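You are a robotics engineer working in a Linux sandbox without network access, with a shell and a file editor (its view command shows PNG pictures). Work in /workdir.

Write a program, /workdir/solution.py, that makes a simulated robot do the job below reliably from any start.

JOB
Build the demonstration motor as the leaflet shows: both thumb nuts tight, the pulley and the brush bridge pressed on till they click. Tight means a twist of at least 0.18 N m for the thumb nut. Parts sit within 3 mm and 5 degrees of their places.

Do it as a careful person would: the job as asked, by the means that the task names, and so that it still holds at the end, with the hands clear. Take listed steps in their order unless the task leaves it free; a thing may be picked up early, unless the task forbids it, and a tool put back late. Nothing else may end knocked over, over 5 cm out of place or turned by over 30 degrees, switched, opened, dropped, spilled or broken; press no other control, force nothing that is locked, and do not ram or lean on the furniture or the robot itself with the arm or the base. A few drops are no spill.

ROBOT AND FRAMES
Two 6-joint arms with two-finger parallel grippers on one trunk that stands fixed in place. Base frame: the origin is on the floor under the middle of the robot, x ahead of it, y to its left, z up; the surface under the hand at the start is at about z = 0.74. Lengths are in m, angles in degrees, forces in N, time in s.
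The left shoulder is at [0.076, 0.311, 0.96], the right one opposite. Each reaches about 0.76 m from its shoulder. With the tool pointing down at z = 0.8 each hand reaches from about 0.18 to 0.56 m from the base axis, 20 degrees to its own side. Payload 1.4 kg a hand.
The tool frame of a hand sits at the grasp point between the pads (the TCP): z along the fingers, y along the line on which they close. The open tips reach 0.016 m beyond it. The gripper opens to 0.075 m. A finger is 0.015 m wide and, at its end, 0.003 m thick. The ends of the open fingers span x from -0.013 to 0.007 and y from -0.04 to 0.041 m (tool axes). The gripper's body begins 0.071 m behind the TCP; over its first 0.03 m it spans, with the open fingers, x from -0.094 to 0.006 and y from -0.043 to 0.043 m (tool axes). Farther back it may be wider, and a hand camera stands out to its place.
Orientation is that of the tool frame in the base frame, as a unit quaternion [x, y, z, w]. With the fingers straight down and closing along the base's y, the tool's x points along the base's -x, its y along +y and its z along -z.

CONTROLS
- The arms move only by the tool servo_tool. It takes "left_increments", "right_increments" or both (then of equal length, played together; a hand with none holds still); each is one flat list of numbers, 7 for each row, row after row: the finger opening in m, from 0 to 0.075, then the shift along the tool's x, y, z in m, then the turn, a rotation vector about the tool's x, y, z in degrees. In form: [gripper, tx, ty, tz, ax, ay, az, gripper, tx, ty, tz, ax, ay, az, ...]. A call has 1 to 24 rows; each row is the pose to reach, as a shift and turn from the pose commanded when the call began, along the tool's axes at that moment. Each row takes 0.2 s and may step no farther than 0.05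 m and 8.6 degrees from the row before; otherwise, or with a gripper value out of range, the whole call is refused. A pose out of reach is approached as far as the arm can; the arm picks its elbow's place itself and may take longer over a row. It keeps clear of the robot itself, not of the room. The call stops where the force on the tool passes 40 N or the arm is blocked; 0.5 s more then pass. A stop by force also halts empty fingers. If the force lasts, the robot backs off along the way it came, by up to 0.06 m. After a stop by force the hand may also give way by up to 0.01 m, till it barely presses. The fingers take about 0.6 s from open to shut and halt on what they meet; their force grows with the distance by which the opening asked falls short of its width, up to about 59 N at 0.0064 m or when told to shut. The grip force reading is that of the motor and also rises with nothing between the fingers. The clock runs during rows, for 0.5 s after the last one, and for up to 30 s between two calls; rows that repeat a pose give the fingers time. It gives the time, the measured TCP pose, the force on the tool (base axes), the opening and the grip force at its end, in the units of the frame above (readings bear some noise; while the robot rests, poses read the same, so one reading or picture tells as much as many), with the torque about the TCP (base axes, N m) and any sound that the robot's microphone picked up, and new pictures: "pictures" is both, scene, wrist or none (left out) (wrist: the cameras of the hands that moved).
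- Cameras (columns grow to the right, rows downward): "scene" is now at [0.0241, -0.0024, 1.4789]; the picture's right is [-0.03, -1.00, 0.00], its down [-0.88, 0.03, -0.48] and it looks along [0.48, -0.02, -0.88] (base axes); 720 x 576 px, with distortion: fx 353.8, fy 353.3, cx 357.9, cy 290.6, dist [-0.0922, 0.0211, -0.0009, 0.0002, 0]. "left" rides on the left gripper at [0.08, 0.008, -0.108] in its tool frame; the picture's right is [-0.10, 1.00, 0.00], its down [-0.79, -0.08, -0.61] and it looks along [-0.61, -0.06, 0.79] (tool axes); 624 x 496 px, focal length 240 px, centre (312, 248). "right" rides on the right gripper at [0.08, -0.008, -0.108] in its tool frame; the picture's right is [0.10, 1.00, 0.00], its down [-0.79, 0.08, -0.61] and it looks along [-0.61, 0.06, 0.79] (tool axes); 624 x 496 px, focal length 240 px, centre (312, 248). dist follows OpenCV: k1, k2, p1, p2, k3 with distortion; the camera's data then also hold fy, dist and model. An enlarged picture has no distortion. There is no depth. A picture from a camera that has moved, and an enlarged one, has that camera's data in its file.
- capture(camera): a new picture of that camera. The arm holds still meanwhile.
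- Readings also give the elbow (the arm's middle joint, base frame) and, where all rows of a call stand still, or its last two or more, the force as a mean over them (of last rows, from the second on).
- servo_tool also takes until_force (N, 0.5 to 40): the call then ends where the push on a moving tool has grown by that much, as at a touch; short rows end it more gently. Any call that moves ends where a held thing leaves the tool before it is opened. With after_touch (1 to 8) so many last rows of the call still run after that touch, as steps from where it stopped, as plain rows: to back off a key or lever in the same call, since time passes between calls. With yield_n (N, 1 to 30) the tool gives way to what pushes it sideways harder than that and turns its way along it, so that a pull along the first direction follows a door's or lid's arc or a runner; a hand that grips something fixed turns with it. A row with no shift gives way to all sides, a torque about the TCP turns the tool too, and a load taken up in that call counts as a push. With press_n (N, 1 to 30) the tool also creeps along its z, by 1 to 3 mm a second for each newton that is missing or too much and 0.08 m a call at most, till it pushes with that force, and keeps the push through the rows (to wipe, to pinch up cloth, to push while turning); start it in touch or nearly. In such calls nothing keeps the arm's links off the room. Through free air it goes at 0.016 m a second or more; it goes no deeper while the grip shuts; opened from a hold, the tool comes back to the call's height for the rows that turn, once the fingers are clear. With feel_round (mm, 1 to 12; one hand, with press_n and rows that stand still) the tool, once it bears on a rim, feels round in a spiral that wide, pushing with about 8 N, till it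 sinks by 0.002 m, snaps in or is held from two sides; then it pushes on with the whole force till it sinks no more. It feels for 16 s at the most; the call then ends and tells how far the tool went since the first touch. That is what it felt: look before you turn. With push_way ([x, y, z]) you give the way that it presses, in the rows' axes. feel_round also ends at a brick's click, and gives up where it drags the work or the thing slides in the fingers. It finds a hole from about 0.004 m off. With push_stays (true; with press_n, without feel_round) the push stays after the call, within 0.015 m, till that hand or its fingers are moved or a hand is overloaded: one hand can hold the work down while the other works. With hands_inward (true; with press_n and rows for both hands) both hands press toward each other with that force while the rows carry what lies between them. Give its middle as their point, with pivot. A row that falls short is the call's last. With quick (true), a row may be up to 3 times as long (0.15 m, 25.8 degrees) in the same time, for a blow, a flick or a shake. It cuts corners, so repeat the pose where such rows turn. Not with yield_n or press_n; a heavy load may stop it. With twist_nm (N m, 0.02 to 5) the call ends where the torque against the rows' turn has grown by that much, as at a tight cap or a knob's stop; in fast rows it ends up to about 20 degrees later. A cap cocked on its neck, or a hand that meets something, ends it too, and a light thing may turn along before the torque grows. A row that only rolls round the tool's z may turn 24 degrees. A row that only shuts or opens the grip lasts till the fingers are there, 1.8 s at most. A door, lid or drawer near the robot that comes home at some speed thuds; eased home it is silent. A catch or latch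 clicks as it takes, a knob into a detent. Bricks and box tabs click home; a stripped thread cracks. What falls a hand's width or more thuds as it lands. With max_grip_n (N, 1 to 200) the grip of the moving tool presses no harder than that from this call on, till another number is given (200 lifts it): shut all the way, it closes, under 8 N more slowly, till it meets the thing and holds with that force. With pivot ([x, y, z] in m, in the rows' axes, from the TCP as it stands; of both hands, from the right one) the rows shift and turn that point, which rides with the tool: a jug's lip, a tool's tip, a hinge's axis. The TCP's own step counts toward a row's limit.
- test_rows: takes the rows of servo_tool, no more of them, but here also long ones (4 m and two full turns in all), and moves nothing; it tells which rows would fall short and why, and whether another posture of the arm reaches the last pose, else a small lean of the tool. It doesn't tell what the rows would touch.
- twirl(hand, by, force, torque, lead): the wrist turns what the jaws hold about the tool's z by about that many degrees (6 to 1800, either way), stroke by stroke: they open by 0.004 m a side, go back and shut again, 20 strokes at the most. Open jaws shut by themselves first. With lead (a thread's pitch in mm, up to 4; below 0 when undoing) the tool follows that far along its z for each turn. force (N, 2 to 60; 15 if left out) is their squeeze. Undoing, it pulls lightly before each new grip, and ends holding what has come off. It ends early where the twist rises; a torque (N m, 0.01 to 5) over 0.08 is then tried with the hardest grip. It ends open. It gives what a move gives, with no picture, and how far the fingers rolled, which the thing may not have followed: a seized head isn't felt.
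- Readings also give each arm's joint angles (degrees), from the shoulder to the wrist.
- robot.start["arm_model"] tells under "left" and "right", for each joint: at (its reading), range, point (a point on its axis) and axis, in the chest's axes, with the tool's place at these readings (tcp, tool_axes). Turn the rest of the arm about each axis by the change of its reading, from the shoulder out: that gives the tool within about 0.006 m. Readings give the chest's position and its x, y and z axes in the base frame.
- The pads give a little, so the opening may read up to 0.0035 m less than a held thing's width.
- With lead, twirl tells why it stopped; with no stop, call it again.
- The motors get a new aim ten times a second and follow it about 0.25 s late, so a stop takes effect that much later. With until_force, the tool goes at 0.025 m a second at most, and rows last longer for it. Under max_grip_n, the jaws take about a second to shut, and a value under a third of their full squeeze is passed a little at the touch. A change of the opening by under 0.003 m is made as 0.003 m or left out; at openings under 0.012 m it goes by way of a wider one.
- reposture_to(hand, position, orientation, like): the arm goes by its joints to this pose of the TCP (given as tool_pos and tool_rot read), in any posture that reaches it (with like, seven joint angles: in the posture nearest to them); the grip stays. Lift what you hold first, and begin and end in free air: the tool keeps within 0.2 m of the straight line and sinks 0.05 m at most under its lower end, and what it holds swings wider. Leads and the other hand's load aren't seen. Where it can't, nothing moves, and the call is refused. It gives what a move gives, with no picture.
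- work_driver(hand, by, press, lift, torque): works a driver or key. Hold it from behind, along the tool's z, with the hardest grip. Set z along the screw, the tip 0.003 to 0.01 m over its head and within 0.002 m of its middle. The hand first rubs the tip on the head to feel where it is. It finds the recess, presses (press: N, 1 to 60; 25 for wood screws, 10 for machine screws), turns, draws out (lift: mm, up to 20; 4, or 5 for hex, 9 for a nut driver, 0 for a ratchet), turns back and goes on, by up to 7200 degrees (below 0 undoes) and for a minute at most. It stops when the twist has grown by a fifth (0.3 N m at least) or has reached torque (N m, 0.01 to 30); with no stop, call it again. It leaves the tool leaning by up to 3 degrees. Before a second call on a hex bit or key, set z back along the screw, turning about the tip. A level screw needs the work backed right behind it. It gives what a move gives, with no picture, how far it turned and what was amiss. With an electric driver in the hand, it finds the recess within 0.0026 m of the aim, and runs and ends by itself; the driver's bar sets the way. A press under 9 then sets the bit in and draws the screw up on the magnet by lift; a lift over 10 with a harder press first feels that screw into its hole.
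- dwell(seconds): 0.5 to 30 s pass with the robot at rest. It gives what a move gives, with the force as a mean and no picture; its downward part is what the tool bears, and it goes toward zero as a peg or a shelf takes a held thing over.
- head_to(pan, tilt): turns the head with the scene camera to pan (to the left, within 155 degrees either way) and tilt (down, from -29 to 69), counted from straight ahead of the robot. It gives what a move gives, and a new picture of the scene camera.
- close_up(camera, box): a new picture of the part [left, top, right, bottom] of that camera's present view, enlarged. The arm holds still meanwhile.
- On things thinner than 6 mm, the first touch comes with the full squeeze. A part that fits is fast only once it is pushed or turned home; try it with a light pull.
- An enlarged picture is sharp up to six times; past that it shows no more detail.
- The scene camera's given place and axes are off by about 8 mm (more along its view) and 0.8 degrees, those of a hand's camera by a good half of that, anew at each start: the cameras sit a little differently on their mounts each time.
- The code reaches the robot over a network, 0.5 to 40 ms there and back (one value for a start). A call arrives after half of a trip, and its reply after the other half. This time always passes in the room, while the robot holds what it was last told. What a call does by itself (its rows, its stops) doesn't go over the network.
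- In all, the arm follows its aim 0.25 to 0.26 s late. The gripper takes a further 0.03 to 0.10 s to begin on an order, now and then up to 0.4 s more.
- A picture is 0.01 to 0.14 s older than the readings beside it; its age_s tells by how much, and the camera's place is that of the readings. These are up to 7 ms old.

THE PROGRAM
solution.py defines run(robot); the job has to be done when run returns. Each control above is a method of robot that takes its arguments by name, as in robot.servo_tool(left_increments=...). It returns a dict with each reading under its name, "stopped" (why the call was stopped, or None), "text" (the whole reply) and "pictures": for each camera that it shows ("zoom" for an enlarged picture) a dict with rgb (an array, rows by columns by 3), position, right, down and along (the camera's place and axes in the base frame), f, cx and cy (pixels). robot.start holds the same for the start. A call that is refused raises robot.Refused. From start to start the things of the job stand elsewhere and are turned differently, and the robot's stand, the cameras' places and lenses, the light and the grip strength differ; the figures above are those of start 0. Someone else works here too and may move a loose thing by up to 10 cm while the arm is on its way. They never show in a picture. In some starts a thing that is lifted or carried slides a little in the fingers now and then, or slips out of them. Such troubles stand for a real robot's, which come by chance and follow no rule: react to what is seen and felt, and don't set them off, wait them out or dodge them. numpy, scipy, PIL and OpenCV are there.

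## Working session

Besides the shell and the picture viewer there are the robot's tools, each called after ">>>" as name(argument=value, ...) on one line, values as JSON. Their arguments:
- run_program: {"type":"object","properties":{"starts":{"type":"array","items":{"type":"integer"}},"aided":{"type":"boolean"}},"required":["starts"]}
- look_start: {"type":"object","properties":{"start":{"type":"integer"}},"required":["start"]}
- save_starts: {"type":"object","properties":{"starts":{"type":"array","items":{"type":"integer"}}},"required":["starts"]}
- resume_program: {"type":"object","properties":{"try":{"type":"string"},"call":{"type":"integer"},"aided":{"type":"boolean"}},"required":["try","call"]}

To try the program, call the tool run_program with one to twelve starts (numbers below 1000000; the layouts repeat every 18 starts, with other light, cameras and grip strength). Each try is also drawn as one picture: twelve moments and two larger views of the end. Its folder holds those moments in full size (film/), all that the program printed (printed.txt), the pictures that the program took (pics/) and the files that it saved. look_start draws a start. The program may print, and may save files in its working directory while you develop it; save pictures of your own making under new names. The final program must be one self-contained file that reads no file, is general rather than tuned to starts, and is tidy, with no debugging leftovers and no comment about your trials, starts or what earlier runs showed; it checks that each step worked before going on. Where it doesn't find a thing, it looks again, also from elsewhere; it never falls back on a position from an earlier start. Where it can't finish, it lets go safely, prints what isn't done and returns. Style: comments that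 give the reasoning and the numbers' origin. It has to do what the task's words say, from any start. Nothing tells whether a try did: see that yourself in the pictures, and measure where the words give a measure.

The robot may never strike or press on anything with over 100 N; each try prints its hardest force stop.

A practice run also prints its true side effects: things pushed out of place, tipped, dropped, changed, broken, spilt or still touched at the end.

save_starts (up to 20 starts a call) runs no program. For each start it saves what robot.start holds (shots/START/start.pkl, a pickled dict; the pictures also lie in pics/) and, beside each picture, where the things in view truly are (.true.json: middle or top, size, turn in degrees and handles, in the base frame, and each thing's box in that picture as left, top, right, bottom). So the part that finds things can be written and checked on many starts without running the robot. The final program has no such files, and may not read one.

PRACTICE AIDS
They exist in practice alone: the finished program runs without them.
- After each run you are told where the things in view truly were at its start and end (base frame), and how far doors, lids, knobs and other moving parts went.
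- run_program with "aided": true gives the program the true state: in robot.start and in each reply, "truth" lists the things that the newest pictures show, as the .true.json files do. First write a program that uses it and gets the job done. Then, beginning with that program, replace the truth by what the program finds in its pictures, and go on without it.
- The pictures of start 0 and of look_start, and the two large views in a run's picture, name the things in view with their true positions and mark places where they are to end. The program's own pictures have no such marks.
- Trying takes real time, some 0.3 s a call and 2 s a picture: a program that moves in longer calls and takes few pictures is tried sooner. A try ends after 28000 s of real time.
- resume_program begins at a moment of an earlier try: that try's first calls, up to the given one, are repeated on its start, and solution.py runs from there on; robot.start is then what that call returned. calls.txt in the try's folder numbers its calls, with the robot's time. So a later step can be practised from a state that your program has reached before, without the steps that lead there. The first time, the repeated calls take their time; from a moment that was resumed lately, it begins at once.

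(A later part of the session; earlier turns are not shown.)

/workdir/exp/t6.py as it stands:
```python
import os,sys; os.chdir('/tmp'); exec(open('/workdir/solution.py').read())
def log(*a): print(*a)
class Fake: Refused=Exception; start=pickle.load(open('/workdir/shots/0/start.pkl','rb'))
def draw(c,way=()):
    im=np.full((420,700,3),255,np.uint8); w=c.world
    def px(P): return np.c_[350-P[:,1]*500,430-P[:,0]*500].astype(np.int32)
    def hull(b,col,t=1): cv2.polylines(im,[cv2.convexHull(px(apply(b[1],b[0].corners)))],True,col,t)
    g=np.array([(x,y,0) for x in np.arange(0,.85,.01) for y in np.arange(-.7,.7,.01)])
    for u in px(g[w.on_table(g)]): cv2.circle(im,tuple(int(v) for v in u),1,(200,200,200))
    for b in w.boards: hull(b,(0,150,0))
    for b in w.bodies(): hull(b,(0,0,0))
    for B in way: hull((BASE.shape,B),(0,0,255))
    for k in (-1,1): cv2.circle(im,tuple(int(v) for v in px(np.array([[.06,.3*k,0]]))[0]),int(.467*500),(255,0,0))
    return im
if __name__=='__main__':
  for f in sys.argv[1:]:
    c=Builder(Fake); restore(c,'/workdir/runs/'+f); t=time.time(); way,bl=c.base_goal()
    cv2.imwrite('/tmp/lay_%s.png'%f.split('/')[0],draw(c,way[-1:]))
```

View /workdir/runs/043_start62/film.png

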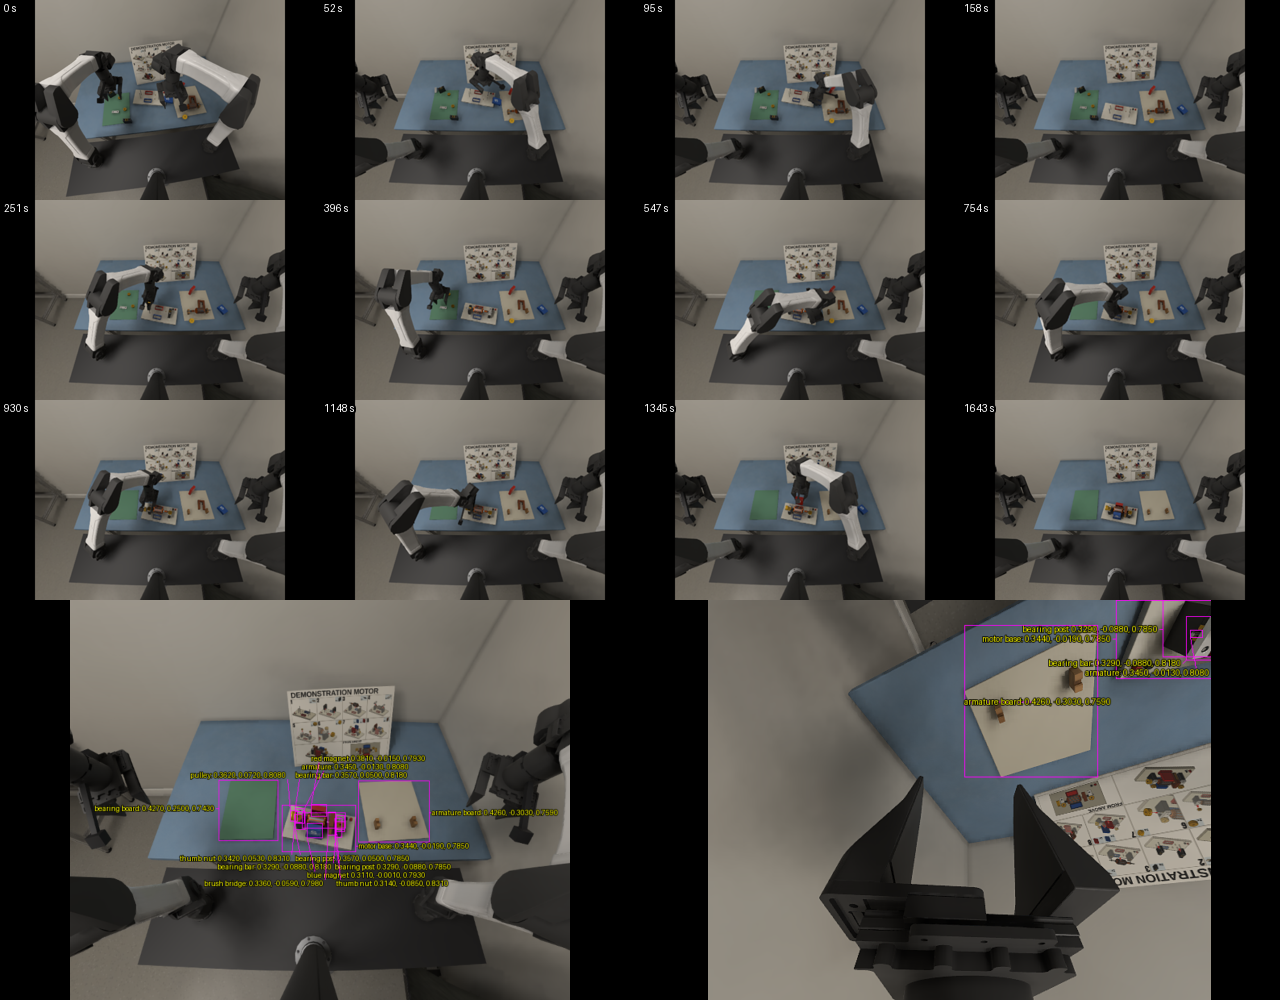

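```bash
cd /workdir && ./lg 043_start84 'PLAN red' 110 | cut -c1-170; echo ======; grep -n -B12 "out of the left" runs/043_start97/log.txt | cut -c1-170; echo =====; grep -n -B8 "lies badly" runs/043_start75/log.txt | cut -c1-170
```

```text
PLAN red magnet 5.7 [('r', 90, 50, (0.3), (0.0)), ('r', 60, 50, (0.2), (0.7)), ('r', 30, 50, (0.2), (1.2))]
n094_sight red magnet 0.98 0.002 [0.3 1. 0.3] [-0.1 -1.2 -1.5]
pick right red magnet lean 90 w 49.7/50.0 [ 0.1 -0. -0. 0. 0.3 0.1] drop 3.4 [-1.72 -0.52 2.23]
n095_held red magnet 0.91 132 [ 2.3 -0.1 -0.7 -0.1 0.5 -0.3]
n096_held red magnet 0.94 132 [ 0. 0. 0. -0.3 -0.4 -0. ]
down [ 0.7 -1.7 0.1 -0.2 -0.1 -0. ] [0.4 1.3 4.3]
PLAN red magnet 4.4 [('r', 60, 50, (0.2), (0.7)), ('r', 30, 50, (0.2), (1.2))]
n097_sight red magnet 0.92 0.002 [-0.9 0.2 -0.3] [ 0.2 -2. 1.7]
pick right red magnet lean 60 w 49.7/50.0 [-1.5 0. 0. 0. -0.3 -0.2] drop 0.8 [-0.9 0.06 1.28]
n098_held red magnet 0.93 132 [-0.8 0. -0.4 0. 0.4 -0.2]
n099_held red magnet 0.86 132 [-0.1 -0. 0.2 0.2 0. -0. ]
down [ 0.3 -1.3 2.9 -0.3 0.8 0.7] [-0.8 0.4 5. ]
PLAN red magnet 2.4 [('r', 30, 50, (0.2), (1.2))]
n100_sight red magnet 0.97 0.002 [1.7 0.8 0.5] [-0.3 -0.7 4.4]
REPLAN red magnet 2.5 1.9 True
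PLAN red magnet 6.5 [('r', -135, 50, (0.4), (0.4)), ('r', -90, 50, (0.0), (0.1)), ('r', -60, 50, (0.2), (0.9)), ('r', 0, 50, (0.0), (0.0))]
n101_sight red magnet 0.97 0.002 [-2.8 -0.9 0.2] [1.2 0.5 3.8]
REPLAN red magnet 2.7 2.9 True
PLAN red magnet 2.4 [('r', 30, 50, (0.2), (1.2))]
n102_sight red magnet 0.98 0.009 [ 3.1 -0.2 -0.4] [-1.1 0.1 10.7]
pick right red magnet lean 30 w 49.7/50.0 [-0.6 0.2 -0.2 0.1 -0.1 -0. ] drop 4.0 [ 0.17 -0.07 1.67]
n103_held red magnet 0.95 56 [-0.9 -0. -0.7 0.2 0.5 -0.2]
n104_held red magnet 0.87 56 [-0.1 -0. -0.3 0. -0.7 0.3]
n105_base 0.88 303 [-1.7 3.9 2.1 -0.7 0.1 0.3]
n106_held red magnet 0.88 56 [-0.1 -0.1 -0. 0. -0.4 0.2]
n107_base 0.85 300 [-0.1 -0.3 2.8 -0.7 0.1 0. ]
lined [-0.1 -0.1 13.3 -0.6 0.1 0. ]
 feed 1 [-1. -0.2 12.1 -0.1 0.4 0.3] [-0.5 0.8 -1.2]
 remedy wiggle
 feed 2 [-4.4 1.4 12.7 0.8 1.5 -0.1] [ 0.1 1.8 -1.8]
 remedy look
n108_held red magnet 0.86 56 [ 0. -0. 0.3 0.1 0.4 -0.1]
n109_base 0.90 290 [-0.4 -2.3 2.9 -0.7 0. 0.2]
 feed 3 [-0.8 1.4 11.5 0.4 0.3 -0. ] [ 0. 0.2 -0.1]
 remedy wiggle
 feed 4 [-1.9 3.6 11.9 1. 0.8 -0.3] [0. 0.8 0.1]
 remedy (1.3, 0)
 feed 5 [-1.1 0.6 11.4 0.6 0.3 0.1] [-0.8 -0.7 -1.1]
 remedy (-1.3, 0)
 feed 6 [-1.7 2.8 11.7 0.4 0.5 0.2] [-1. -0.3 -0.8]
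 remedy (0, 1.3)
 feed 7 [-1.4 1.6 11.8 0.4 0.6 0.2] [-0.2 -1.3 -0.8]
 remedy (0, -1.3)
 feed 8 [-2.9 -0.9 12.1 -0.1 0.4 0.2] [-1.1 -2. -0.2]
 remedy wiggle
 feed 9 [-11.7 -0.7 12.2 -0. 2.4 -0.3] [0.7 1.4 0.6]
BACK OFF
n110_held red magnet 0.88 56 [-0. -0.1 -0.2 -0.1 -0.4 0.2]
n111_base 0.88 274 [ 0.3 1.2 2.9 -0.8 0.1 0. ]
n112_held red magnet 0.85 56 [-0.1 -0. -0.1 0.1 -0.3 0.1]
n113_base 0.87 301 [-0.3 -0. 2.9 -0.7 0.1 -0.2]
lined [ 1.1 0.8 15. -0.6 -0.1 -0.2]
 feed 0 [ 0.4 -0.6 12.1 -0.4 -0.1 -0.1] [-0.4 -0.5 -1.6]
 feed 1 [-0.5 0.8 11.9 -0.1 0.1 -0.1] [-0.4 -0.4 -0.4]
 remedy wiggle
 feed 2 [-1.4 2.7 11.8 1.1 0.6 -0.3] [-0.6 -1. -1.2]
 remedy look
n114_held red magnet 0.85 56 [ 0. 0. 0.3 0.1 0.5 -0.2]
n115_base 0.91 288 [-0. -0.8 2.5 -0.8 -0. -0. ]
 feed 3 [-0.7 0.5 11.7 0.6 0.3 0.1] [-0.9 0.8 0. ]
 remedy wiggle
 feed 4 [-3.7 1.5 12.5 0.9 0.9 0. ] [-0.5 -0.3 -1.9]
 remedy (1.3, 0)
 feed 0 [-1.1 -1.3 11. 0.2 0.1 -0. ] [-0.8 0.3 -0.9]
 feed 1 [-1.1 -0.3 10.9 0.2 0.1 -0.3] [-1. 0.6 1.4]
 remedy wiggle
 feed 2 [-0.8 0. 10.8 0.3 -0.2 0.4] [-2.2 1. 2.3]
 remedy look
n116_held red magnet 0.86 56 [-0.1 -0.1 -0.3 0. -0.5 0.1]
n117_base 0.90 298 [-0.1 0.4 2.1 -0.9 0. -0.2]
 feed 3 [-1.1 -1.3 11.7 0. 0. 0.3] [-2.2 1.5 1.8]
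 remedy wiggle
 feed 4 [-0.9 -0.9 11.2 0.2 0.5 -0.4] [-1.5 1. 1. ]
 remedy (1.3, 0)
 feed 5 [ 0. -1.8 11.4 0. 0.2 -0.2] [-1.3 0.9 0.5]
 remedy (-1.3, 0)
 feed 6 [-0.2 -1.8 10.5 0.1 0.2 0.3] [-1.8 1.2 0.5]
 remedy (0, 1.3)
 feed 7 [-0.2 -2.1 10.8 -0.1 0.1 0.2] [-2.5 1.7 0.6]
 remedy (0, -1.3)
 feed 8 [-1.4 1.1 12.4 0.5 0.1 -0. ] [-0.3 0.8 0.1]
 remedy wiggle
 feed 9 [-2.1 3. 12.6 1.1 0.3 0. ] [-0.8 0.8 0.4]
 remedy (2.4, 0)
 feed 10 [ 0.7 -0.1 12.4 0.7 -0.1 -0.2] [ 0. -0.2 0.3]
 remedy (-2.4, 0)
 feed 11 [ 1. 2.8 12.7 0.1 -0.4 0. ] [-0.6 -0.5 0.5]
 remedy (0, 2.4)
 feed 12 [ 1.1 1.1 12.9 0.1 -0.1 -0. ] [ 0.2 1. -2. ]
 remedy (0, -2.4)
 feed 13 [-2.5 0.4 12.7 0.2 -0.2 0.1] [-0.6 0.1 -0.1]
BACK OFF
n118_held red magnet 0.86 56 [-0. -0. 0. -0. -0.1 0.1]
n119_base 0.89 292 [ 0.1 -0.6 2.8 -0.8 -0. -0. ]
n120_held red magnet 0.86 56 [-0.1 -0. -0.2 0.1 -0.4 0.1]
n121_base 0.86 298 [-0.3 -0.9 2.9 -0.7 0. 0.1]
lined [ 0.5 -0.8 14.8 -0.7 -0.1 -0. ]
 feed 0 [-1.4 -1.6 12.1 -0.3 0.4 0.1] [-0.8 -0.7 -1.4]
 feed 1 [-1.6 0.9 12. 0.1 0.6 0.1] [-0.4 1.5 0.7]
 remedy wiggle
 feed 2 [-2. 2.9 11.9 1.1 0.8 -0.3] [ 0.2 0.9 -1.3]
 remedy look
n122_held red magnet 0.86 56 [-0. 0. 0.5 -0. 0.6 -0.1]
n123_base 0.90 288 [-0.1 0.2 2.5 -0.8 -0. -0.2]
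 feed 3 [-0.7 1.6 11.8 0.5 0.1 -0. ] [-1.1 -0.6 -0.9]
 remedy wiggle
 feed 4 [-1.2 3.4 12. 0.9 0.2 0.1] [ 0.2 0.5 -0.8]
 remedy (1.3, 0)
 feed 5 [-2. -0. 11.8 0.2 0.3 -0.1] [-0.5 1.7 1.4]
 remedy (-1.3, 0)
======
169-  feed 0 [ 0.1 -0.5 10.4 -0.1  0.  -0.1] [-1.2  1.8  0. ]
170-  feed 0 [ 1.  -0.4  8.1 -0.1  0.  -0.1] [0.8 0.1 0.2]
171-  feed 0 [-0.5  1.   5.8 -0.1  0.   0.2] [-0.3 -0.2 -0.7]
172-  feed 0 [ 1.1 -0.   3.1  0.  -0.1 -0.3] [0.4 0.  0.2]
173-  feed 1 [-0.6  1.   2.1  0.1 -0.1  0. ] [-0.4  0.4  3.7]
174-  remedy wiggle
175-  feed 0 [-0.1  0.9  0.   0.2 -0.4  0.2] [-1.1  1.   1.4]
176-  home [ 1.5  0.1  0.1  0.2 -0.4  0.1] [0.4 0.5 2.5]
177-n049_base 0.90 362 [ 1.8  1.2  0.5 -0.  -0.4 -0. ]
178-n050_seated bar 0.88 129 [ 0.2  0.4 -0. ] [ 0.3 -1.3  0.1]
179-CHECKPOINT 4 call 321 sim 404 wall 629 cpu 27
180-PLAN thumb nut at the commutator end 2.9 [('l', 0, 26, np.float64(1.4), np.float64(0.4))]
181:TROUBLE out of the left arm's reach 
=====
134-  feed 11 [ 0.3  1.1 26.5 -0.1 -0.4 -0.2] [-0.7  0.   0.7]
135-  remedy (0, 2.4)
136-  feed 12 [ 0.8 -0.4 28.1  0.1  0.1  0.1] [0.4 1.  0.4]
137-  remedy (0, -2.4)
138-  feed 13 [-0.  -1.3 27.7 -0.2 -1.1 -0.2] [-0.2 -0.3 -0.5]
139-BACK OFF
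140-n023_held post 0.80 72 [ 2.5 -0.   1.   0.7 -9.2 -0. ]
141-n024_base 0.85 368 [ 1.2  1.8 -1.2 -0.4 -0.3 -0.1]
142:TROUBLE the post lies badly in the fingers 
```

```bash
cd /workdir && ./lg 043_start97 'PLAN brush' 150 | cut -c1-150
```

```text
PLAN brush bridge 5.8 [('r', 105, 52, (0.0), (0.1)), ('r', 45, 52, (0.8), (0.4)), ('r', -15, 52, (0.1), (0.2))]
n109_sight bridge 0.87 0.002 [1.9 1.7 0.4] [-2.2 1.8 1.6]
pick right bridge lean 105 w 51.1/52.0 [0.3 0.4 0.7 0.1 0.2 0.2] drop 0.3 [ 0.12 -0.18 1.04]
n110_held bridge 0.89 194 [-0.7 0.1 -0.4 -0.3 -0.7 -0.2]
n111_held bridge 0.88 190 [-0.2 0.1 0.5 -0.4 -1. 0. ]
down [ 0.9 -0.7 0.2 -0.1 -0.1 0.1] [-0.4 0.4 4. ]
PLAN brush bridge 4.2 [('r', 45, 52, (0.8), (0.4)), ('r', -15, 52, (0.1), (0.2))]
n112_sight bridge 0.92 0.002 [-1.2 0.3 -0.1] [ 1.9 -1.2 1.4]
pick right bridge lean 45 w 51.1/52.0 [ 0.3 0.7 -0.1 -0.1 0.1 0.1] drop 1.5 [-0.61 0.01 2.2 ]
n113_held bridge 0.90 179 [-1. 0.1 0.3 0.2 -0.1 -0.1]
n114_held bridge 0.87 170 [ 0.2 -0.1 -0.2 -0.1 0.1 -0.1]
down [-0.9 0. 0.3 -0.1 0.4 0.1] [1. 0.7 4.5]
PLAN brush bridge 1.3 [('r', -15, 52, (0.1), (0.2))]
n115_sight bridge 0.93 0.002 [-0.8 0.7 -0.2] [-2.2 -0.9 0.7]
pick right bridge lean -15 w 51.1/52.0 [ 0.1 0.2 0.2 -0. -0.2 -0.1] drop 1.5 [-0.05 -0.21 2.4 ]
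n116_held bridge 0.95 191 [ 2.1 0.2 -1.2 -0.3 -0.2 -0.2]
 SAYS 846 servo_tool ['stopped in row 10 (right hand): the held thing left the tool; the commanded pose is now the measured one']
STOPPED right stopped in row 10 (right hand): the held thing left the tool; the commanded pose is now the measured one
TROUBLE the right arm was stopped: stopped in row 10 (right hand): the held thing left the tool; the commanded pose is now the measured one 
base 0.85 [ 0.1 -0. 0.1 0.1 -0. -0. ]
hanging bridge 0.18 208
spot bridge 0.88
CHECKPOINT t857 call 857 sim 1192 wall 1854 cpu 58
PLAN brush bridge 4.6 [('r', 45, 52, (0.7), (0.4)), ('r', -15, 52, (0.1), (0.5))]
n117_sight bridge 0.91 0.002 [-0.3 -0.3 -0.1] [-2.4 -1.7 0. ]
pick right bridge lean 45 w 51.1/52.0 [-0.4 -0.1 -0.1 -0.2 -0.2 -0.1] drop 1.8 [-0.63 0.76 2.35]
n118_held bridge 0.90 177 [-1.6 -0.5 0.2 0.5 -0.2 0.9]
n119_held bridge 0.88 176 [-0. -0. 0. -0. 0. -0.]
down [-0.6 -1. -0.2 -0.1 0.3 0.1] [1.2 0.5 4.7]
PLAN brush bridge 1.7 [('r', -15, 52, (0.1), (0.5))]
n120_sight bridge 0.95 0.002 [-0.8 0.6 0.4] [-0.5 -0.3 0.9]
pick right bridge lean -15 w 51.1/52.0 [-1.1 -0. 0.6 0.1 -0.3 0.3] drop 1.3 [ 0.5 -0.22 1.9 ]
n121_held bridge 0.91 201 [ 0.6 0. -0.9 -0.1 -0.3 -0.2]
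n122_held bridge 0.92 200 [ 0. -0. 0. -0.1 -0. -0.2]
n123_base 0.89 131 [-1.1 0.2 -0.1 -0.2 0.1 0.3]
n124_held bridge 0.84 160 [-0.2 0.1 0.1 -0. 0.1 0.1]
n125_base 0.89 103 [-0.5 0.1 -0.2 -0.4 0.3 0.1]
lined [ 1.4 1.2 19.8 0.2 -0.6 -0.1]
 feed 0 [ 0.5 0.2 16.7 0.1 -0.3 -0. ] [ 0.1 0. -0.4]
 feed 0 [ 0.6 1.3 13.6 0.2 -0.1 -0.2] [ 0.3 -0.9 2.6]
 feed 1 [ 0.6 1.3 13.2 0.2 -0.1 -0.2] [-0.1 -0.8 5.2]
 remedy wiggle
 feed 2 [-1.9 1.9 13.6 -0.1 0.6 0.4] [0.4 0.7 5.8]
 remedy look
n126_held bridge 0.85 138 [-0.2 0.1 0.2 0.1 -0. 0.2]
n127_base 0.88 101 [-0.6 -0.5 -0.5 -0.4 0.4 0.2]
 feed 3 [-2. 2.1 13.6 0.2 0.5 -0.2] [2.3 0.4 6.1]
 remedy wiggle
 feed 4 [-0.4 0.3 12.8 -0.2 0.3 -0.6] [-0.3 -1.3 2.3]
 remedy (1.3, 0)
 feed 5 [ 0.7 0.5 13.4 -0.1 -0.5 -0.2] [0.3 0.2 5.9]
 remedy (-1.3, 0)
 feed 6 [ 1.1 0.7 13.7 0.1 0.1 -0. ] [ 2.1 -0.1 6.8]
 remedy (0, 1.3)
 feed 7 [ 1.6 -0.1 13.6 -0.1 -0.1 -0.1] [0.6 0.1 4.2]
 remedy (0, -1.3)
 feed 8 [ 2.3 -0.1 13.4 -0.2 -0.3 -0. ] [-0.5 -2.3 3.3]
 remedy wiggle
 feed 9 [-2.1 2.2 13.7 0.3 0.5 -0.3] [-1. -1.8 1.3]
 remedy (2.4, 0)
 feed 10 [ 0.1 1.2 13.5 -0.1 -0.5 -0.2] [0.9 0.2 5.5]
 remedy (-2.4, 0)
 feed 11 [ 1.5 0.7 13.8 -0.1 0. -0.1] [0.6 0.3 4.6]
 remedy (0, 2.4)
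 feed 12 [ 1.7 0.1 13.7 0.2 -0.3 -0.2] [ 0.2 -1.8 3.9]
 remedy (0, -2.4)
 feed 13 [ 0.2 3.1 13.8 0.1 -0.2 -0.1] [ 0.1 -0.1 4.8]
BACK OFF
n128_held bridge 0.90 200 [ 0.3 -0.1 -0.2 -0. -0.1 -0.2]
n129_base 0.85 145 [-1.1 0.9 -0.2 0.2 0.2 0.1]
n130_held bridge 0.85 158 [-0.1 0.1 0. 0. 0.1 0. ]
n131_base 0.86 101 [-0.2 0.1 -0.2 -0.4 0.2 0.1]
lined [ 1.8 -0.2 15.7 0.3 -0.3 -0. ]
 feed 0 [ 1.5 2. 13.5 0. -0. -0.2] [-1.6 -2.4 2.6]
 feed 1 [ 0.8 0.2 13.2 0.1 -0. 0. ] [-2.2 -1.8 3.5]
 remedy wiggle
 feed 2 [-2.3 2.3 13.7 0.6 0.5 0.4] [ 0.9 -1.2 3.5]
 remedy look
n132_held bridge 0.85 138 [-0.1 0. 0.1 -0. 0. 0.1]
n133_base 0.86 101 [-0.6 -0.9 -0.7 -0.4 0.3 0.2]
 feed 3 [-0.7 2.1 13.8 0.4 0.1 0. ] [-0.7 -1.5 4.2]
 remedy wiggle
 feed 4 [-0.8 0.8 13.3 -0. 0.1 -0.9] [-0.2 -1.5 2.5]
 remedy (1.3, 0)
 feed 5 [-1.1 2.8 14.1 0.5 -0.1 -0.4] [-0.5 -2.8 5. ]
 remedy (-1.3, 0)
 feed 6 [-1.3 2.6 14.6 0.6 0.2 -0.2] [1.6 0.4 3.7]
 remedy (0, 1.3)
 feed 7 [ 0.7 1.3 14.2 0.4 -0.2 -0.4] [ 1.2 -1.4 4.3]
 remedy (0, -1.3)
 feed 8 [ 0.9 3.2 13.9 0.2 -0.3 -0.2] [-0.4 0. 4.4]
 remedy wiggle
 feed 9 [-0.6 1.2 13.4 -0.2 0.2 -0.4] [0.3 0.9 4.6]
 remedy (2.4, 0)
 feed 10 [-0.1 1.5 13.9 0.2 -0.3 -0.4] [ 0.9 -1.2 6.4]
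 remedy (-2.4, 0)
 feed 11 [ 0.6 1.2 13.5 0.3 0.1 -0.2] [ 0.3 -0.8 4.5]
 remedy (0, 2.4)
 feed 12 [ 0.6 0.9 13.8 0.3 0.1 -0.3] [ 0.1 -2.4 4.6]
 remedy (0, -2.4)
 feed 13 [ 1.2 2. 13.7 0.1 -0.3 0.1] [-0.4 -1.1 5.5]
BACK OFF
n134_held bridge 0.90 201 [ 0.2 -0.1 -0.1 -0. -0.1 -0.2]
n135_base 0.87 133 [-1. 0.5 0.3 0.1 0.2 0.1]
n136_held bridge 0.85 158 [-0.1 0. -0. 0.1 0.1 0.2]
n137_base 0.86 101 [-0.5 0.8 -0.5 -0.3 0.3 0. ]
lined [ 1.5 0.9 17.6 0.3 -0.2 -0. ]
 feed 0 [ 1. 1.8 14.3 0.5 0. -0.1] [ 0. -1.1 0.3]
 feed 1 [ 1. 1.8 13.8 0.4 -0. -0.2] [-1.4 -1.4 3.2]
 remedy wiggle
 feed 2 [-1.5 -0.5 13.1 -0.4 0.5 -0.8] [-0.1 -0.1 3. ]
 remedy look
n138_held bridge 0.84 136 [-0. -0. 0.1 0.1 0.2 0.1]
n139_base 0.86 111 [-0.9 -0.6 -0.6 -0.4 0.3 0.2]
 feed 3 [ 1.4 1.1 13.8 0.1 -0.4 -0.1] [-0.9 -1.9 4.8]
 remedy wiggle
 feed 4 [ 0.2 1. 13.5 0.3 0. -0.4] [ 1. -1.2 4. ]
 remedy (1.3, 0)
 feed 5 [ 1.2 0.5 13.8 0.1 -0.3 -0.1] [-1.3 -1.8 3.5]
 remedy (-1.3, 0)
 feed 6 [ 1.2 0.6 13.8 0.2 -0.2 -0.3] [ 0.3 -0.7 5.2]
 remedy (0, 1.3)
 feed 7 [ 2.7 0.2 13.8 0.3 -0.5 -0.2] [-1.2 -2.1 4.2]
 remedy (0, -1.3)
 feed 8 [ 1.7 0.7 14. 0. -0.2 0. ] [-0.5 -2.1 2.9]
 remedy wiggle
 feed 9 [-1.8 3.1 14.4 0.3 0.2 0. ] [ 0.2 -1.3 1.7]
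 remedy (2.4, 0)
 feed 10 [-1.3 2.3 14.3 0.1 -0.2 -0.4] [-0.1 -1.7 2.2]
 remedy (-2.4, 0)
 feed 11 [ 2.1 0.6 13.7 0. -0.2 0. ] [-1.2 -1.7 3.9]
 remedy (0, 2.4)
 feed 12 [ 2.6 0.2 13.9 0.3 -0.4 -0. ] [-0.3 -1.9 3.5]
 remedy (0, -2.4)
 feed 13 [ 2. 1.3 13.9 -0.2 -0.6 -0. ] [-0.3 -0.1 4.9]
BACK OFF
n140_held bridge 0.92 200 [ 0.1 -0. -0.1 -0.1 -0.4 -0.2]
n141_base 0.85 147 [-0.7 1. 0.3 0.3 0.2 -0.1]
n142_held bridge 0.84 156 [-0. 0.1 0. 0.1 0.3 0.4]
n143_base 0.88 106 [-0.5 0.2 -0.4 -0.3 0.3 0.1]
lined [ 1.1 0.3 18.6 0.4 -0.3 -0.1]
 feed 0 [ 2.2 1. 14.2 0.3 -0.5 -0.2] [0.6 0.4 2.7]
 feed 1 [ 2.3 1.2 13.9 0.3 -0.5 -0.2] [ 0.1 -0.2 4.7]
 remedy wiggle
 feed 2 [-1.8 2.1 13.7 -0. 0.5 0.2] [ 0.4 -1.1 3.1]
 remedy look
n144_held bridge 0.84 136 [-0.3 0.1 0.2 -0.1 -0.2 -0.2]
n145_base 0.89 99 [-0.6 -0.5 -0.6 -0.4 0.3 0.2]
 feed 3 [ 2.3 -0.1 13.8 -0.1 -0.4 0.1] [ 0.5 -0.4 5.1]
 remedy wiggle
```

```bash
cd /workdir && grep -n -A60 "bridge won't go in" runs/043_start97/log.txt | cut -c1-150 | tr -s ' ' | head -70; grep -n -A45 "magnet won't go in" runs/043_start84/log.txt | cut -c1-150| tr -s ' ' | head -50; python3 - <<'EOF'
import cv2,glob,numpy as np
fs=[glob.glob('runs/043_start97/n%03d_*.jpg'%i)[0] for i in (124,126,127)]+[glob.glob('runs/043_start84/n%03d_*.jpg'%i)[0] for i in (106,108,109)]
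ims=[cv2.resize(cv2.imread(f),(624,496)) for f in fs]
cv2.imwrite('/tmp/m.png',np.vstack([np.hstack(ims[:3]),np.hstack(ims[3:])]))
EOF
```

```text
599:TROUBLE the brush bridge won't go in 
600- drawn [-0.91 -0.12 27.74] [-1. -0.7 -1.4] [0. 0. 1.]
601-n146_held bridge 0.91 201 [ 0.3 -0.1 -0.2 0. -0.1 -0.2]
602-down [ 0.3 0.6 -0.6 0.1 0.1 -0.1] [0.4 0.1 8.4]
603-base 0.84 [-0.1 -0.1 0.1 0.1 -0. 0. ]
604-gone bridge 0.25
605-hanging bridge 0.18 208
606-spot bridge 0.89
607-CHECKPOINT t1192 call 1192 sim 1568 wall 2544 cpu 65
608-PLAN brush bridge 2.5 [('r', -15, 52, np.float64(0.1), np.float64(1.4))]
609-n147_sight bridge 0.92 0.002 [-0.4 0.3 -0.4] [-4.7 -2.8 0.7]
610-pick right bridge lean -15 w 51.1/52.0 [-1.3 0.4 -0. -0.1 0. -0.2] drop 1.5 [-0.06 -0.24 2.08]
611-n148_held bridge 0.94 189 [-1.1 0.3 -0.4 -0.5 0. -0.2]
612-n149_held bridge 0.94 190 [ 0. -0. 0. -0. 0. 0.1]
613-n150_base 0.88 102 [-1. 0.7 -0.1 -0.1 0.1 0.2]
614-n151_held bridge 0.88 157 [0. 0. 0. 0.1 0. 0.1]
615-n152_base 0.76 136 [ 0. 2.7 -0.4 -0.5 0.3 -0.1]
616-lined [ 0.1 0.4 17.2 0.1 -0. -0. ]
617- feed 0 [-0.2 -0.9 11.2 -0.1 -0.1 0.1] [-0.3 0.6 -0.5]
618- feed 0 [-0. -0.3 6.6 -0. 0. 0. ] [ 1.3 0.6 -0.1]
619-CHECKPOINT press_bridge call 1221 sim 1600 wall 2589 cpu 66
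620- feed 0 [-0.8 -0.6 2.2 -0.2 0. 0. ] [ 0.3 -0.3 0.1]
621- feed 1 [-0.7 -0.2 0.7 -0. 0. -0.1] [0. 0.6 3. ]
622- press 4 [-0.3 -0.5 -0. -0.2 0. 0. ] [-0.8 0.7 7.7] False
623- press 6 [-0.1 -0.7 -0.4 -0.2 -0.1 0. ] [-0.6 1. 9.6] False
624- press 8 [-0. -0.9 -0.7 -0.2 -0.1 0. ] [0.3 0.4 9.9] False
625- press 10 [ 0.3 -1.2 -1.2 -0.2 -0.1 0. ] [-0.2 0.3 12.4] False
626- SAYS 1228 servo_tool ['heard: snap']
627- press 12 [ 1.1 -1.3 -2.8 -0.1 -0.2 -0. ] [-3.2 -0.7 12.8] True
628-n153_base 0.92 129 [-0.4 2.5 0.1 -0. 0.2 -0.1]
629-n154_seated bridge 0.85 140 [-0.4 0.1 -0.2] [-0.2 0.7 -0.2]
630-CHECKPOINT 10 call 1234 sim 1612 wall 2616 cpu 66
631-n155_base 0.88 138 [-0.4 2.4 0.2 0. 0.2 -0.1]
632-n156_seated red magnet 0.70 119 [ 0.1 0.8 -0.5] [ 1.9 -1.5 0.2]
633-CHECKPOINT 8 call 1236 sim 1612 wall 2618 cpu 66
634-n157_base 0.88 135 [-0.3 2.4 0.1 0. 0.1 -0.1]
635-n158_seated blue magnet 0.82 141 [ 0.5 -0. 0.1] [-0.2 0.1 0. ]
636-CHECKPOINT 9 call 1238 sim 1612 wall 2620 cpu 66
637-DONE
522:TROUBLE the red magnet won't go in 
523-n130_held red magnet 0.95 56 [ 0. 0. 0.3 -0. 0.3 -0. ]
524-down [ 0.8 0.5 1.5 0.2 -0.3 0. ] [0.5 1. 3.4]
525-base 0.91 [ 0.8 -0.8 -0.3 0.1 -0. -0. ]
526-CHECKPOINT t986 call 986 sim 1393 wall 2081 cpu 59
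527-PLAN red magnet 1.0 [('r', 0, 50, np.float64(0.0), np.float64(0.0))]
528-n131_sight red magnet 0.97 0.002 [-1. 0.6 0.1] [-1. -0.3 0.9]
529-pick right red magnet lean 0 w 49.7/50.0 [-0.2 -0.7 -0.9 0.1 -0. -0.2] drop 1.3 [0.09 0.01 1.89]
530-n132_held red magnet 0.92 132 [ 1.4 -0. -0.6 -0.1 -0. -0. ]
531-n133_held red magnet 0.93 132 [ 0.2 0. -0.3 0. -0.3 0.2]
532-n134_base 0.88 316 [-2. 0. 1.5 -0.6 0.3 0.4]
533-n135_held red magnet 0.87 93 [-0.6 0. -0.3 -0.2 -1.8 -0.1]
534-n136_base 0.91 178 [-0.9 2.4 1.8 -0.5 0.3 0. ]
535-lined [-0.4 -0.3 17.3 -0.4 -0.2 -0.2]
536- feed 0 [-0.2 -0.8 13.6 -0.2 -0.1 -0. ] [-0.4 -0.9 -3.1]
537- feed 1 [-0.6 0.2 12. 0.1 -0.1 0.2] [-0.2 0.3 1.5]
538- remedy wiggle
539- feed 2 [ 1. 4.2 11.9 1.2 -0.1 0.3] [-0.1 0.6 -0.4]
540- remedy look
541-n137_held red magnet 0.93 80 [-0.2 -0. 0.1 0.1 -0.2 -0.1]
542-n138_base 0.90 192 [-0.1 -0.8 1.6 -0.6 0.2 0. ]
543- feed 3 [-2.9 0.7 12.4 0.1 0.7 -0. ] [-0.6 -0.4 1.2]
544- remedy wiggle
545- feed 4 [-6.3 3.2 12.3 0.6 1.2 -0. ] [ 0.2 -1.2 -3. ]
546-BACK OFF
547-n139_held red magnet 0.93 132 [ 0.8 -0.1 0.2 0.1 2. 0.2]
548-n140_base 0.87 322 [-0.8 -1.3 2.1 -0.5 0.4 0.2]
549-n141_held red magnet 0.87 95 [-0.5 0.1 -0.2 -0.2 -1.7 -0.3]
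550-n142_base 0.92 192 [ 0.1 -0.2 1.6 -0.6 0.3 0. ]
551-lined [ 1.9 -0.7 14.5 -0.3 -0.3 0.1]
552- feed 0 [-0.1 -0.4 12.2 -0.2 0.2 -0.2] [-0.2 0. -1.2]
553- feed 1 [-0.1 -0.5 12.1 -0.1 0.3 -0. ] [ 0.1 -0.3 -0.1]
554- remedy wiggle
555- feed 2 [ 0.7 3.4 12.2 1.2 0.2 0.3] [-0.3 0.3 1.5]
556- remedy look
557-n143_held red magnet 0.92 82 [-0.2 -0. 0.1 0.1 -0.3 0.1]
558-n144_base 0.89 200 [-0.4 -1.7 1.8 -0.6 0.4 0.2]
559- feed 3 [ 0.1 0.3 11.8 0.3 0.2 -0. ] [-1.2 -1.1 -1.1]
560- remedy wiggle
561- feed 4 [-9.7 -3.3 12.3 -0.6 1.9 0.5] [ 0.6 0.6 -2.2]
562-BACK OFF
563-n145_held red magnet 0.93 132 [ 0.8 -0.1 0.2 0.1 2. 0.2]
564-n146_base 0.89 309 [-0.2 0.3 2.3 -0.5 0.3 -0.1]
565-n147_held red magnet 0.87 94 [-0.5 0. -0.2 -0.1 -1.6 -0.2]
566-n148_base 0.91 194 [ 0.1 -0.7 1.8 -0.7 0.2 0. ]
567-lined [ 1.2 -0.6 15.7 -0.1 -0.3 0.1]
```

View /tmp/m.png

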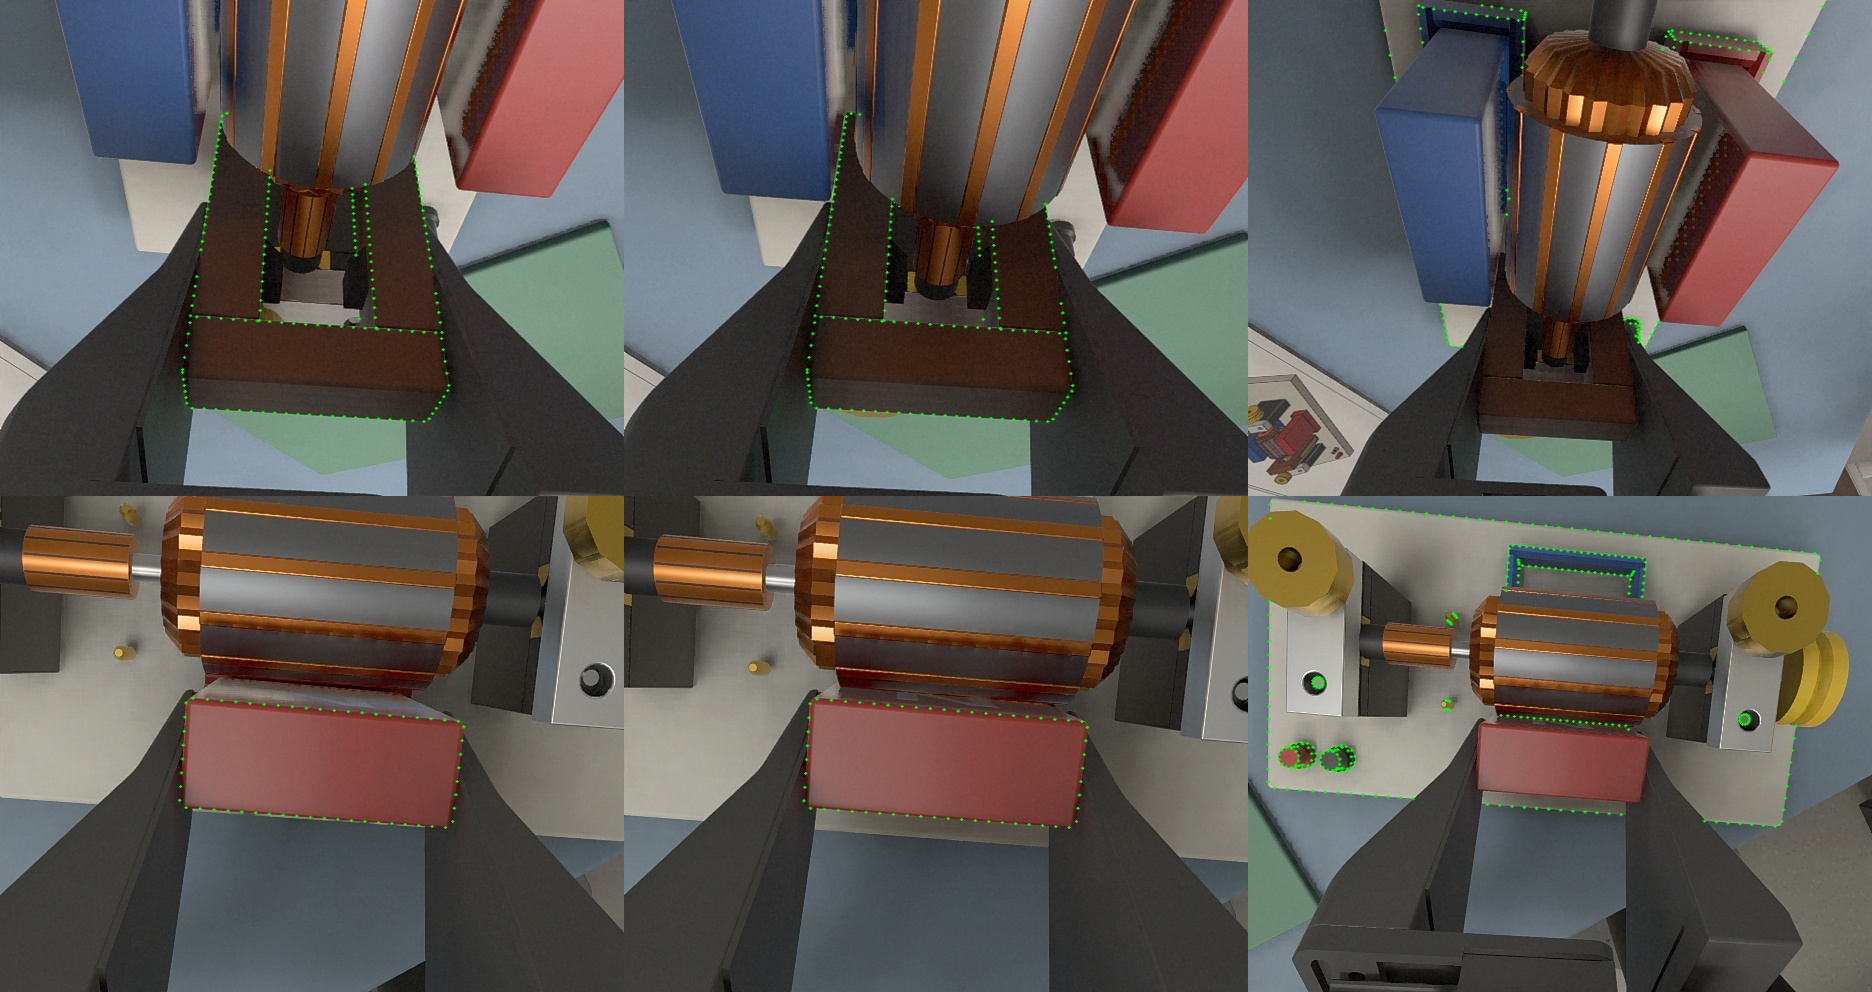

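```bash
cd /workdir && python3 - <<'EOF'
import cv2,glob,numpy as np
fs=[glob.glob('runs/043_start62/n%03d_*.jpg'%i)[0] for i in (75,77,78,79,80,94)]
ims=[cv2.resize(cv2.imread(f),(624,496)) for f in fs]
cv2.imwrite('/tmp/m.png',np.vstack([np.hstack(ims[:3]),np.hstack(ims[3:])]))
EOF
for d in runs/043* runs/033*; do echo $d $(awk '/PLAN pulley/{p=1} /PLAN red/{p=0} p&&/press_pulley/{q=1} p&&/press 4 /{print $3,$4,$5,"|"} p&&/press .*True/{print "click@",$2,$3,$4,"|"} p&&/squeeze.* 10 /{print "sq",$4,$5,"|"}' $d/log.txt); done | cut -c1-220
```

```text
runs/043_start62 [ 7.7 -1.9 | sq 0.0175 False | sq 0.0175 False | sq 0.0175 False | [-2.2 1.2 1.3 | sq 0.0417 False | sq 0.0406 False | sq 0.0413 False | [ 1.6 0.8 | sq 0.0417 False |
runs/043_start65 [-3.2 0.4 0.4 | click@ 14 [-8.7 2.2 |
runs/043_start69 [-1.9 -0.1 1.3 |
runs/043_start71 [-0.4 -0.2 1.2 | click@ 12 [-2.9 -0.6 |
runs/043_start73 [-2.5 -1.3 0.9 | click@ 16 [-7.7 -0.5 |
runs/043_start75 [-2.4 -1.6 0.1 | click@ 16 [-8.1 -3. |
runs/043_start76 [-4. 0.1 1.2 | click@ 18 [-11.6 1.8 |
runs/043_start77 [-3.1 0.3 0.5 | click@ 16 [-10. -1.4 |
runs/043_start82 [ 6.6 0.5 | sq 0.0398 False |
runs/043_start84 [ 0.5 1. | click@ 14 [-3.7 1.3 |
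runs/043_start88 [-2.7 0.1 1. | click@ 16 [-9.2 -1.6 |
runs/043_start97 [-0.3 0.7 1.2 | click@ 8 [-2.2 0.5 |
runs/033_start46 [ 2.3 0.2 |
runs/033_start48 [-0.7 -0.2 1.5 | click@ 14 [-3.4 -0.7 |
runs/033_start52 [-3. 0.1 0.3 | click@ 16 [-9.3 -1. |
runs/033_start54 [-2.6 0.7 0.6 | click@ 16 [-9.5 -0.8 |
runs/033_start55 [-4. -1.2 2.1 | click@ 16 [-10.2 -0.4 |
runs/033_start56 [-3.6 0.9 0.7 | click@ 16 [-10.3 2.4 |
runs/033_start59 [-4.4 0.5 -0.9 | click@ 14 [-11. -0.3 |
runs/033_start60 [-3.6 -0. 0.1 | click@ 14 [-9. -0.9 |
runs/033_start63 [-0.2 -0.3 0.4 |
runs/033_start67 [-1.9 -0.8 0.9 | click@ 16 [-7.9 1.1 |
runs/033_start68 [-5.3 -0.8 2.3 |
runs/033_start79 [ 5.4 -0.3 |
```

View /tmp/m.png

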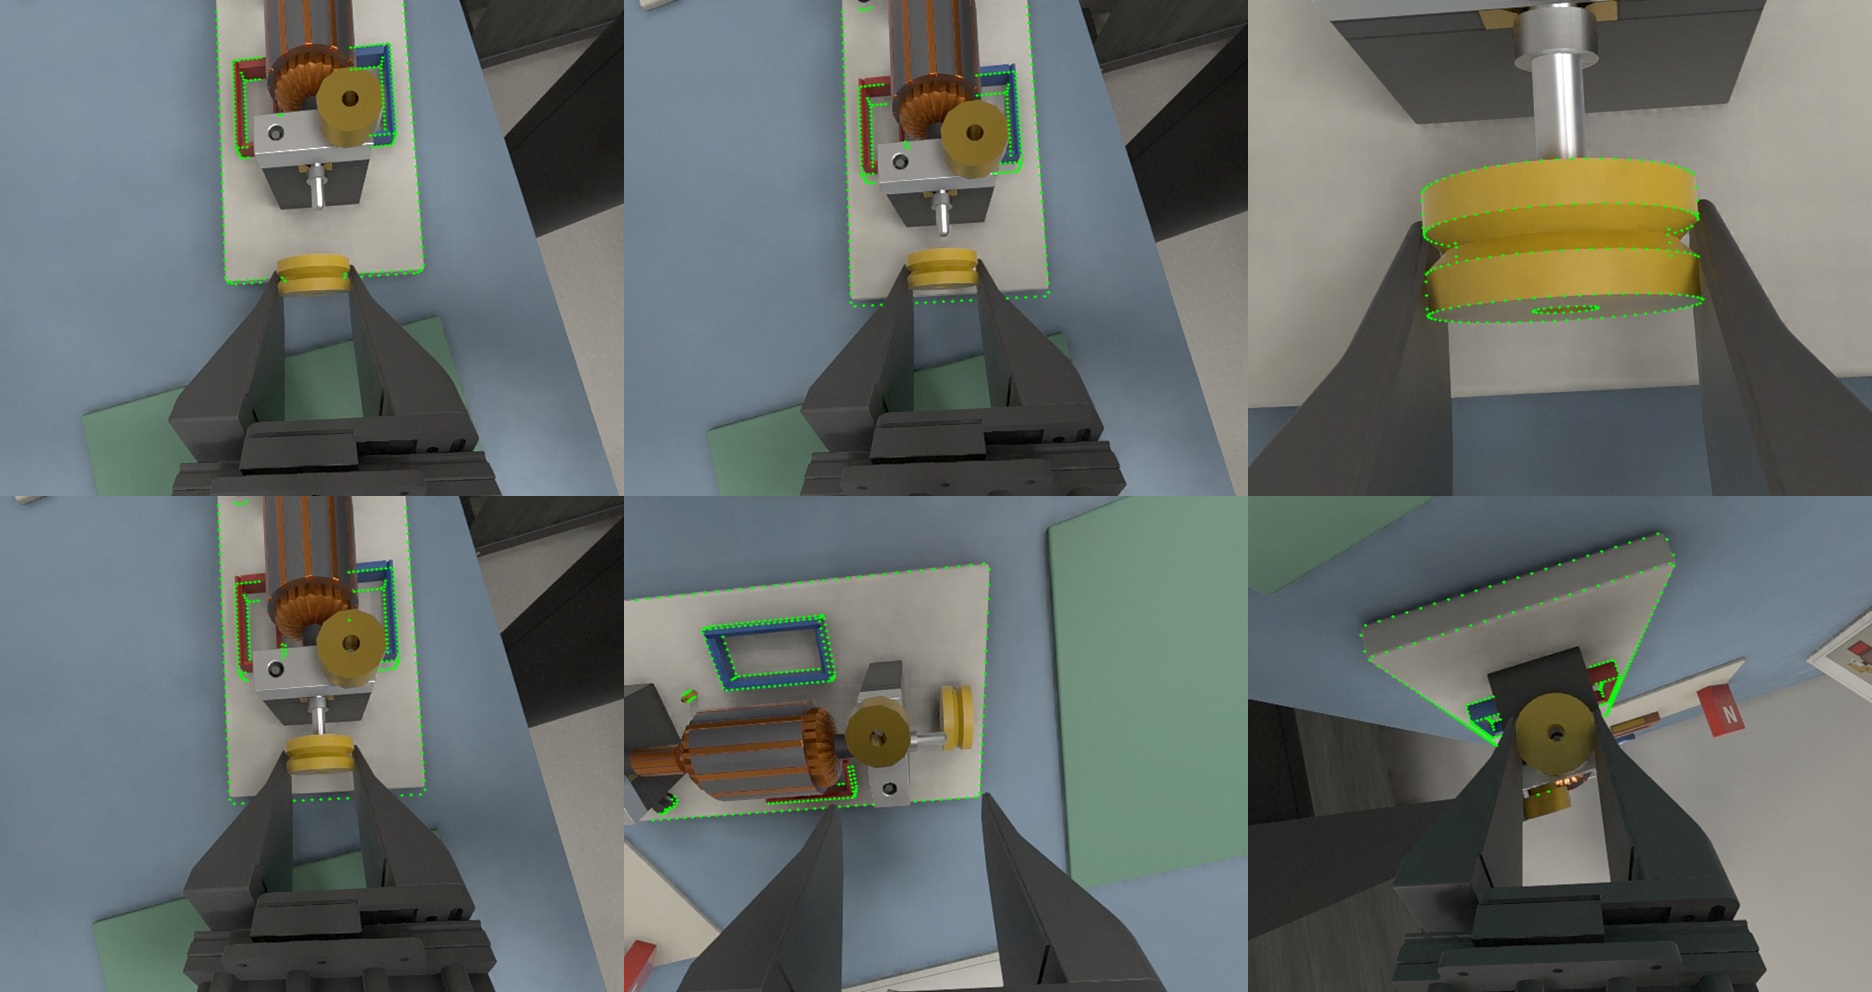

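```bash
cd /workdir && cat /tmp/d3.py; grep -h "^n[0-9]*_base" runs/043*/log.txt | awk '{b=int($2*50)/50; h[b]++} END{for(k in h) print k,h[k]}' | sort -n | tr '\n' ';'
```

```text
import sys,json; sys.argv=sys.argv[:1]; __name__='x'; exec(open('/workdir/exp/t6.py').read())
def show(plan): print(plan and ('%.1f'%plan[0],[(a.arm.hand[0],g.hold.lean,round(g.hold.width/MM),round(float(g.cost),1),round(float(h.cost),1)) for a,g,b,h in plan[1]]))
def load(f):
    c=Builder(Fake); S=restore(c,'/workdir/runs/'+f)
    for a,q in zip(c.arms,S['q']): a.q=q
    return c
if len(sys.argv)<2 and __file__=='/tmp/d3.py':
  c=load('026_start32/cp_8.pkl')
  part=c.world.parts[2]; plan=c.plan(part,SEATS[9]); here,take,_,leave=plan[1][0]; arm=here.arm
  T=shifted(take.T,0.05*way_out(take.T)); q=arm.joints_for(T); arm.width=take.opening; t=time.time(); print(len(c.route(arm,q)),time.time()-t)
  c=load('026_start39/cp_5.pkl'); part=[p for p in c.world.parts if p.kind is NUT and not p.seat][0]; print(six(part.T))
  for R in (np.eye(4),rot('x',180)):
    part.T=pose((0.29,0.132,0.7535))@R@pose(-NUT.middle); show(c.plan(part,SEATS[6]))
  c=load('026_start33/cp_8.pkl'); part=c.world.parts[2]
  for R in (rot('x',90),rot('x',-90)):
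    part.T=pose((0.592,0.042,0.750))@rot('z',117)@R@pose(-BLUE.middle); show(c.plan(part,SEATS[9])); show(c.plan(part))
    for a in c.arms:
      s=Site(c,a,part,part.T); print([(h.lean,round(float(x),1),s.grip(i) and round(s.grip(i).cost,1)) for i,(h,x) in enumerate(zip(s.holds,s.costs.copy())) if x<99])
0.64 1;0.7 1;0.72 9;0.74 12;0.76 18;0.78 14;0.8 27;0.82 53;0.84 92;0.86 110;0.88 110;0.9 73;0.92 45;0.94 12;0.96 7;
```

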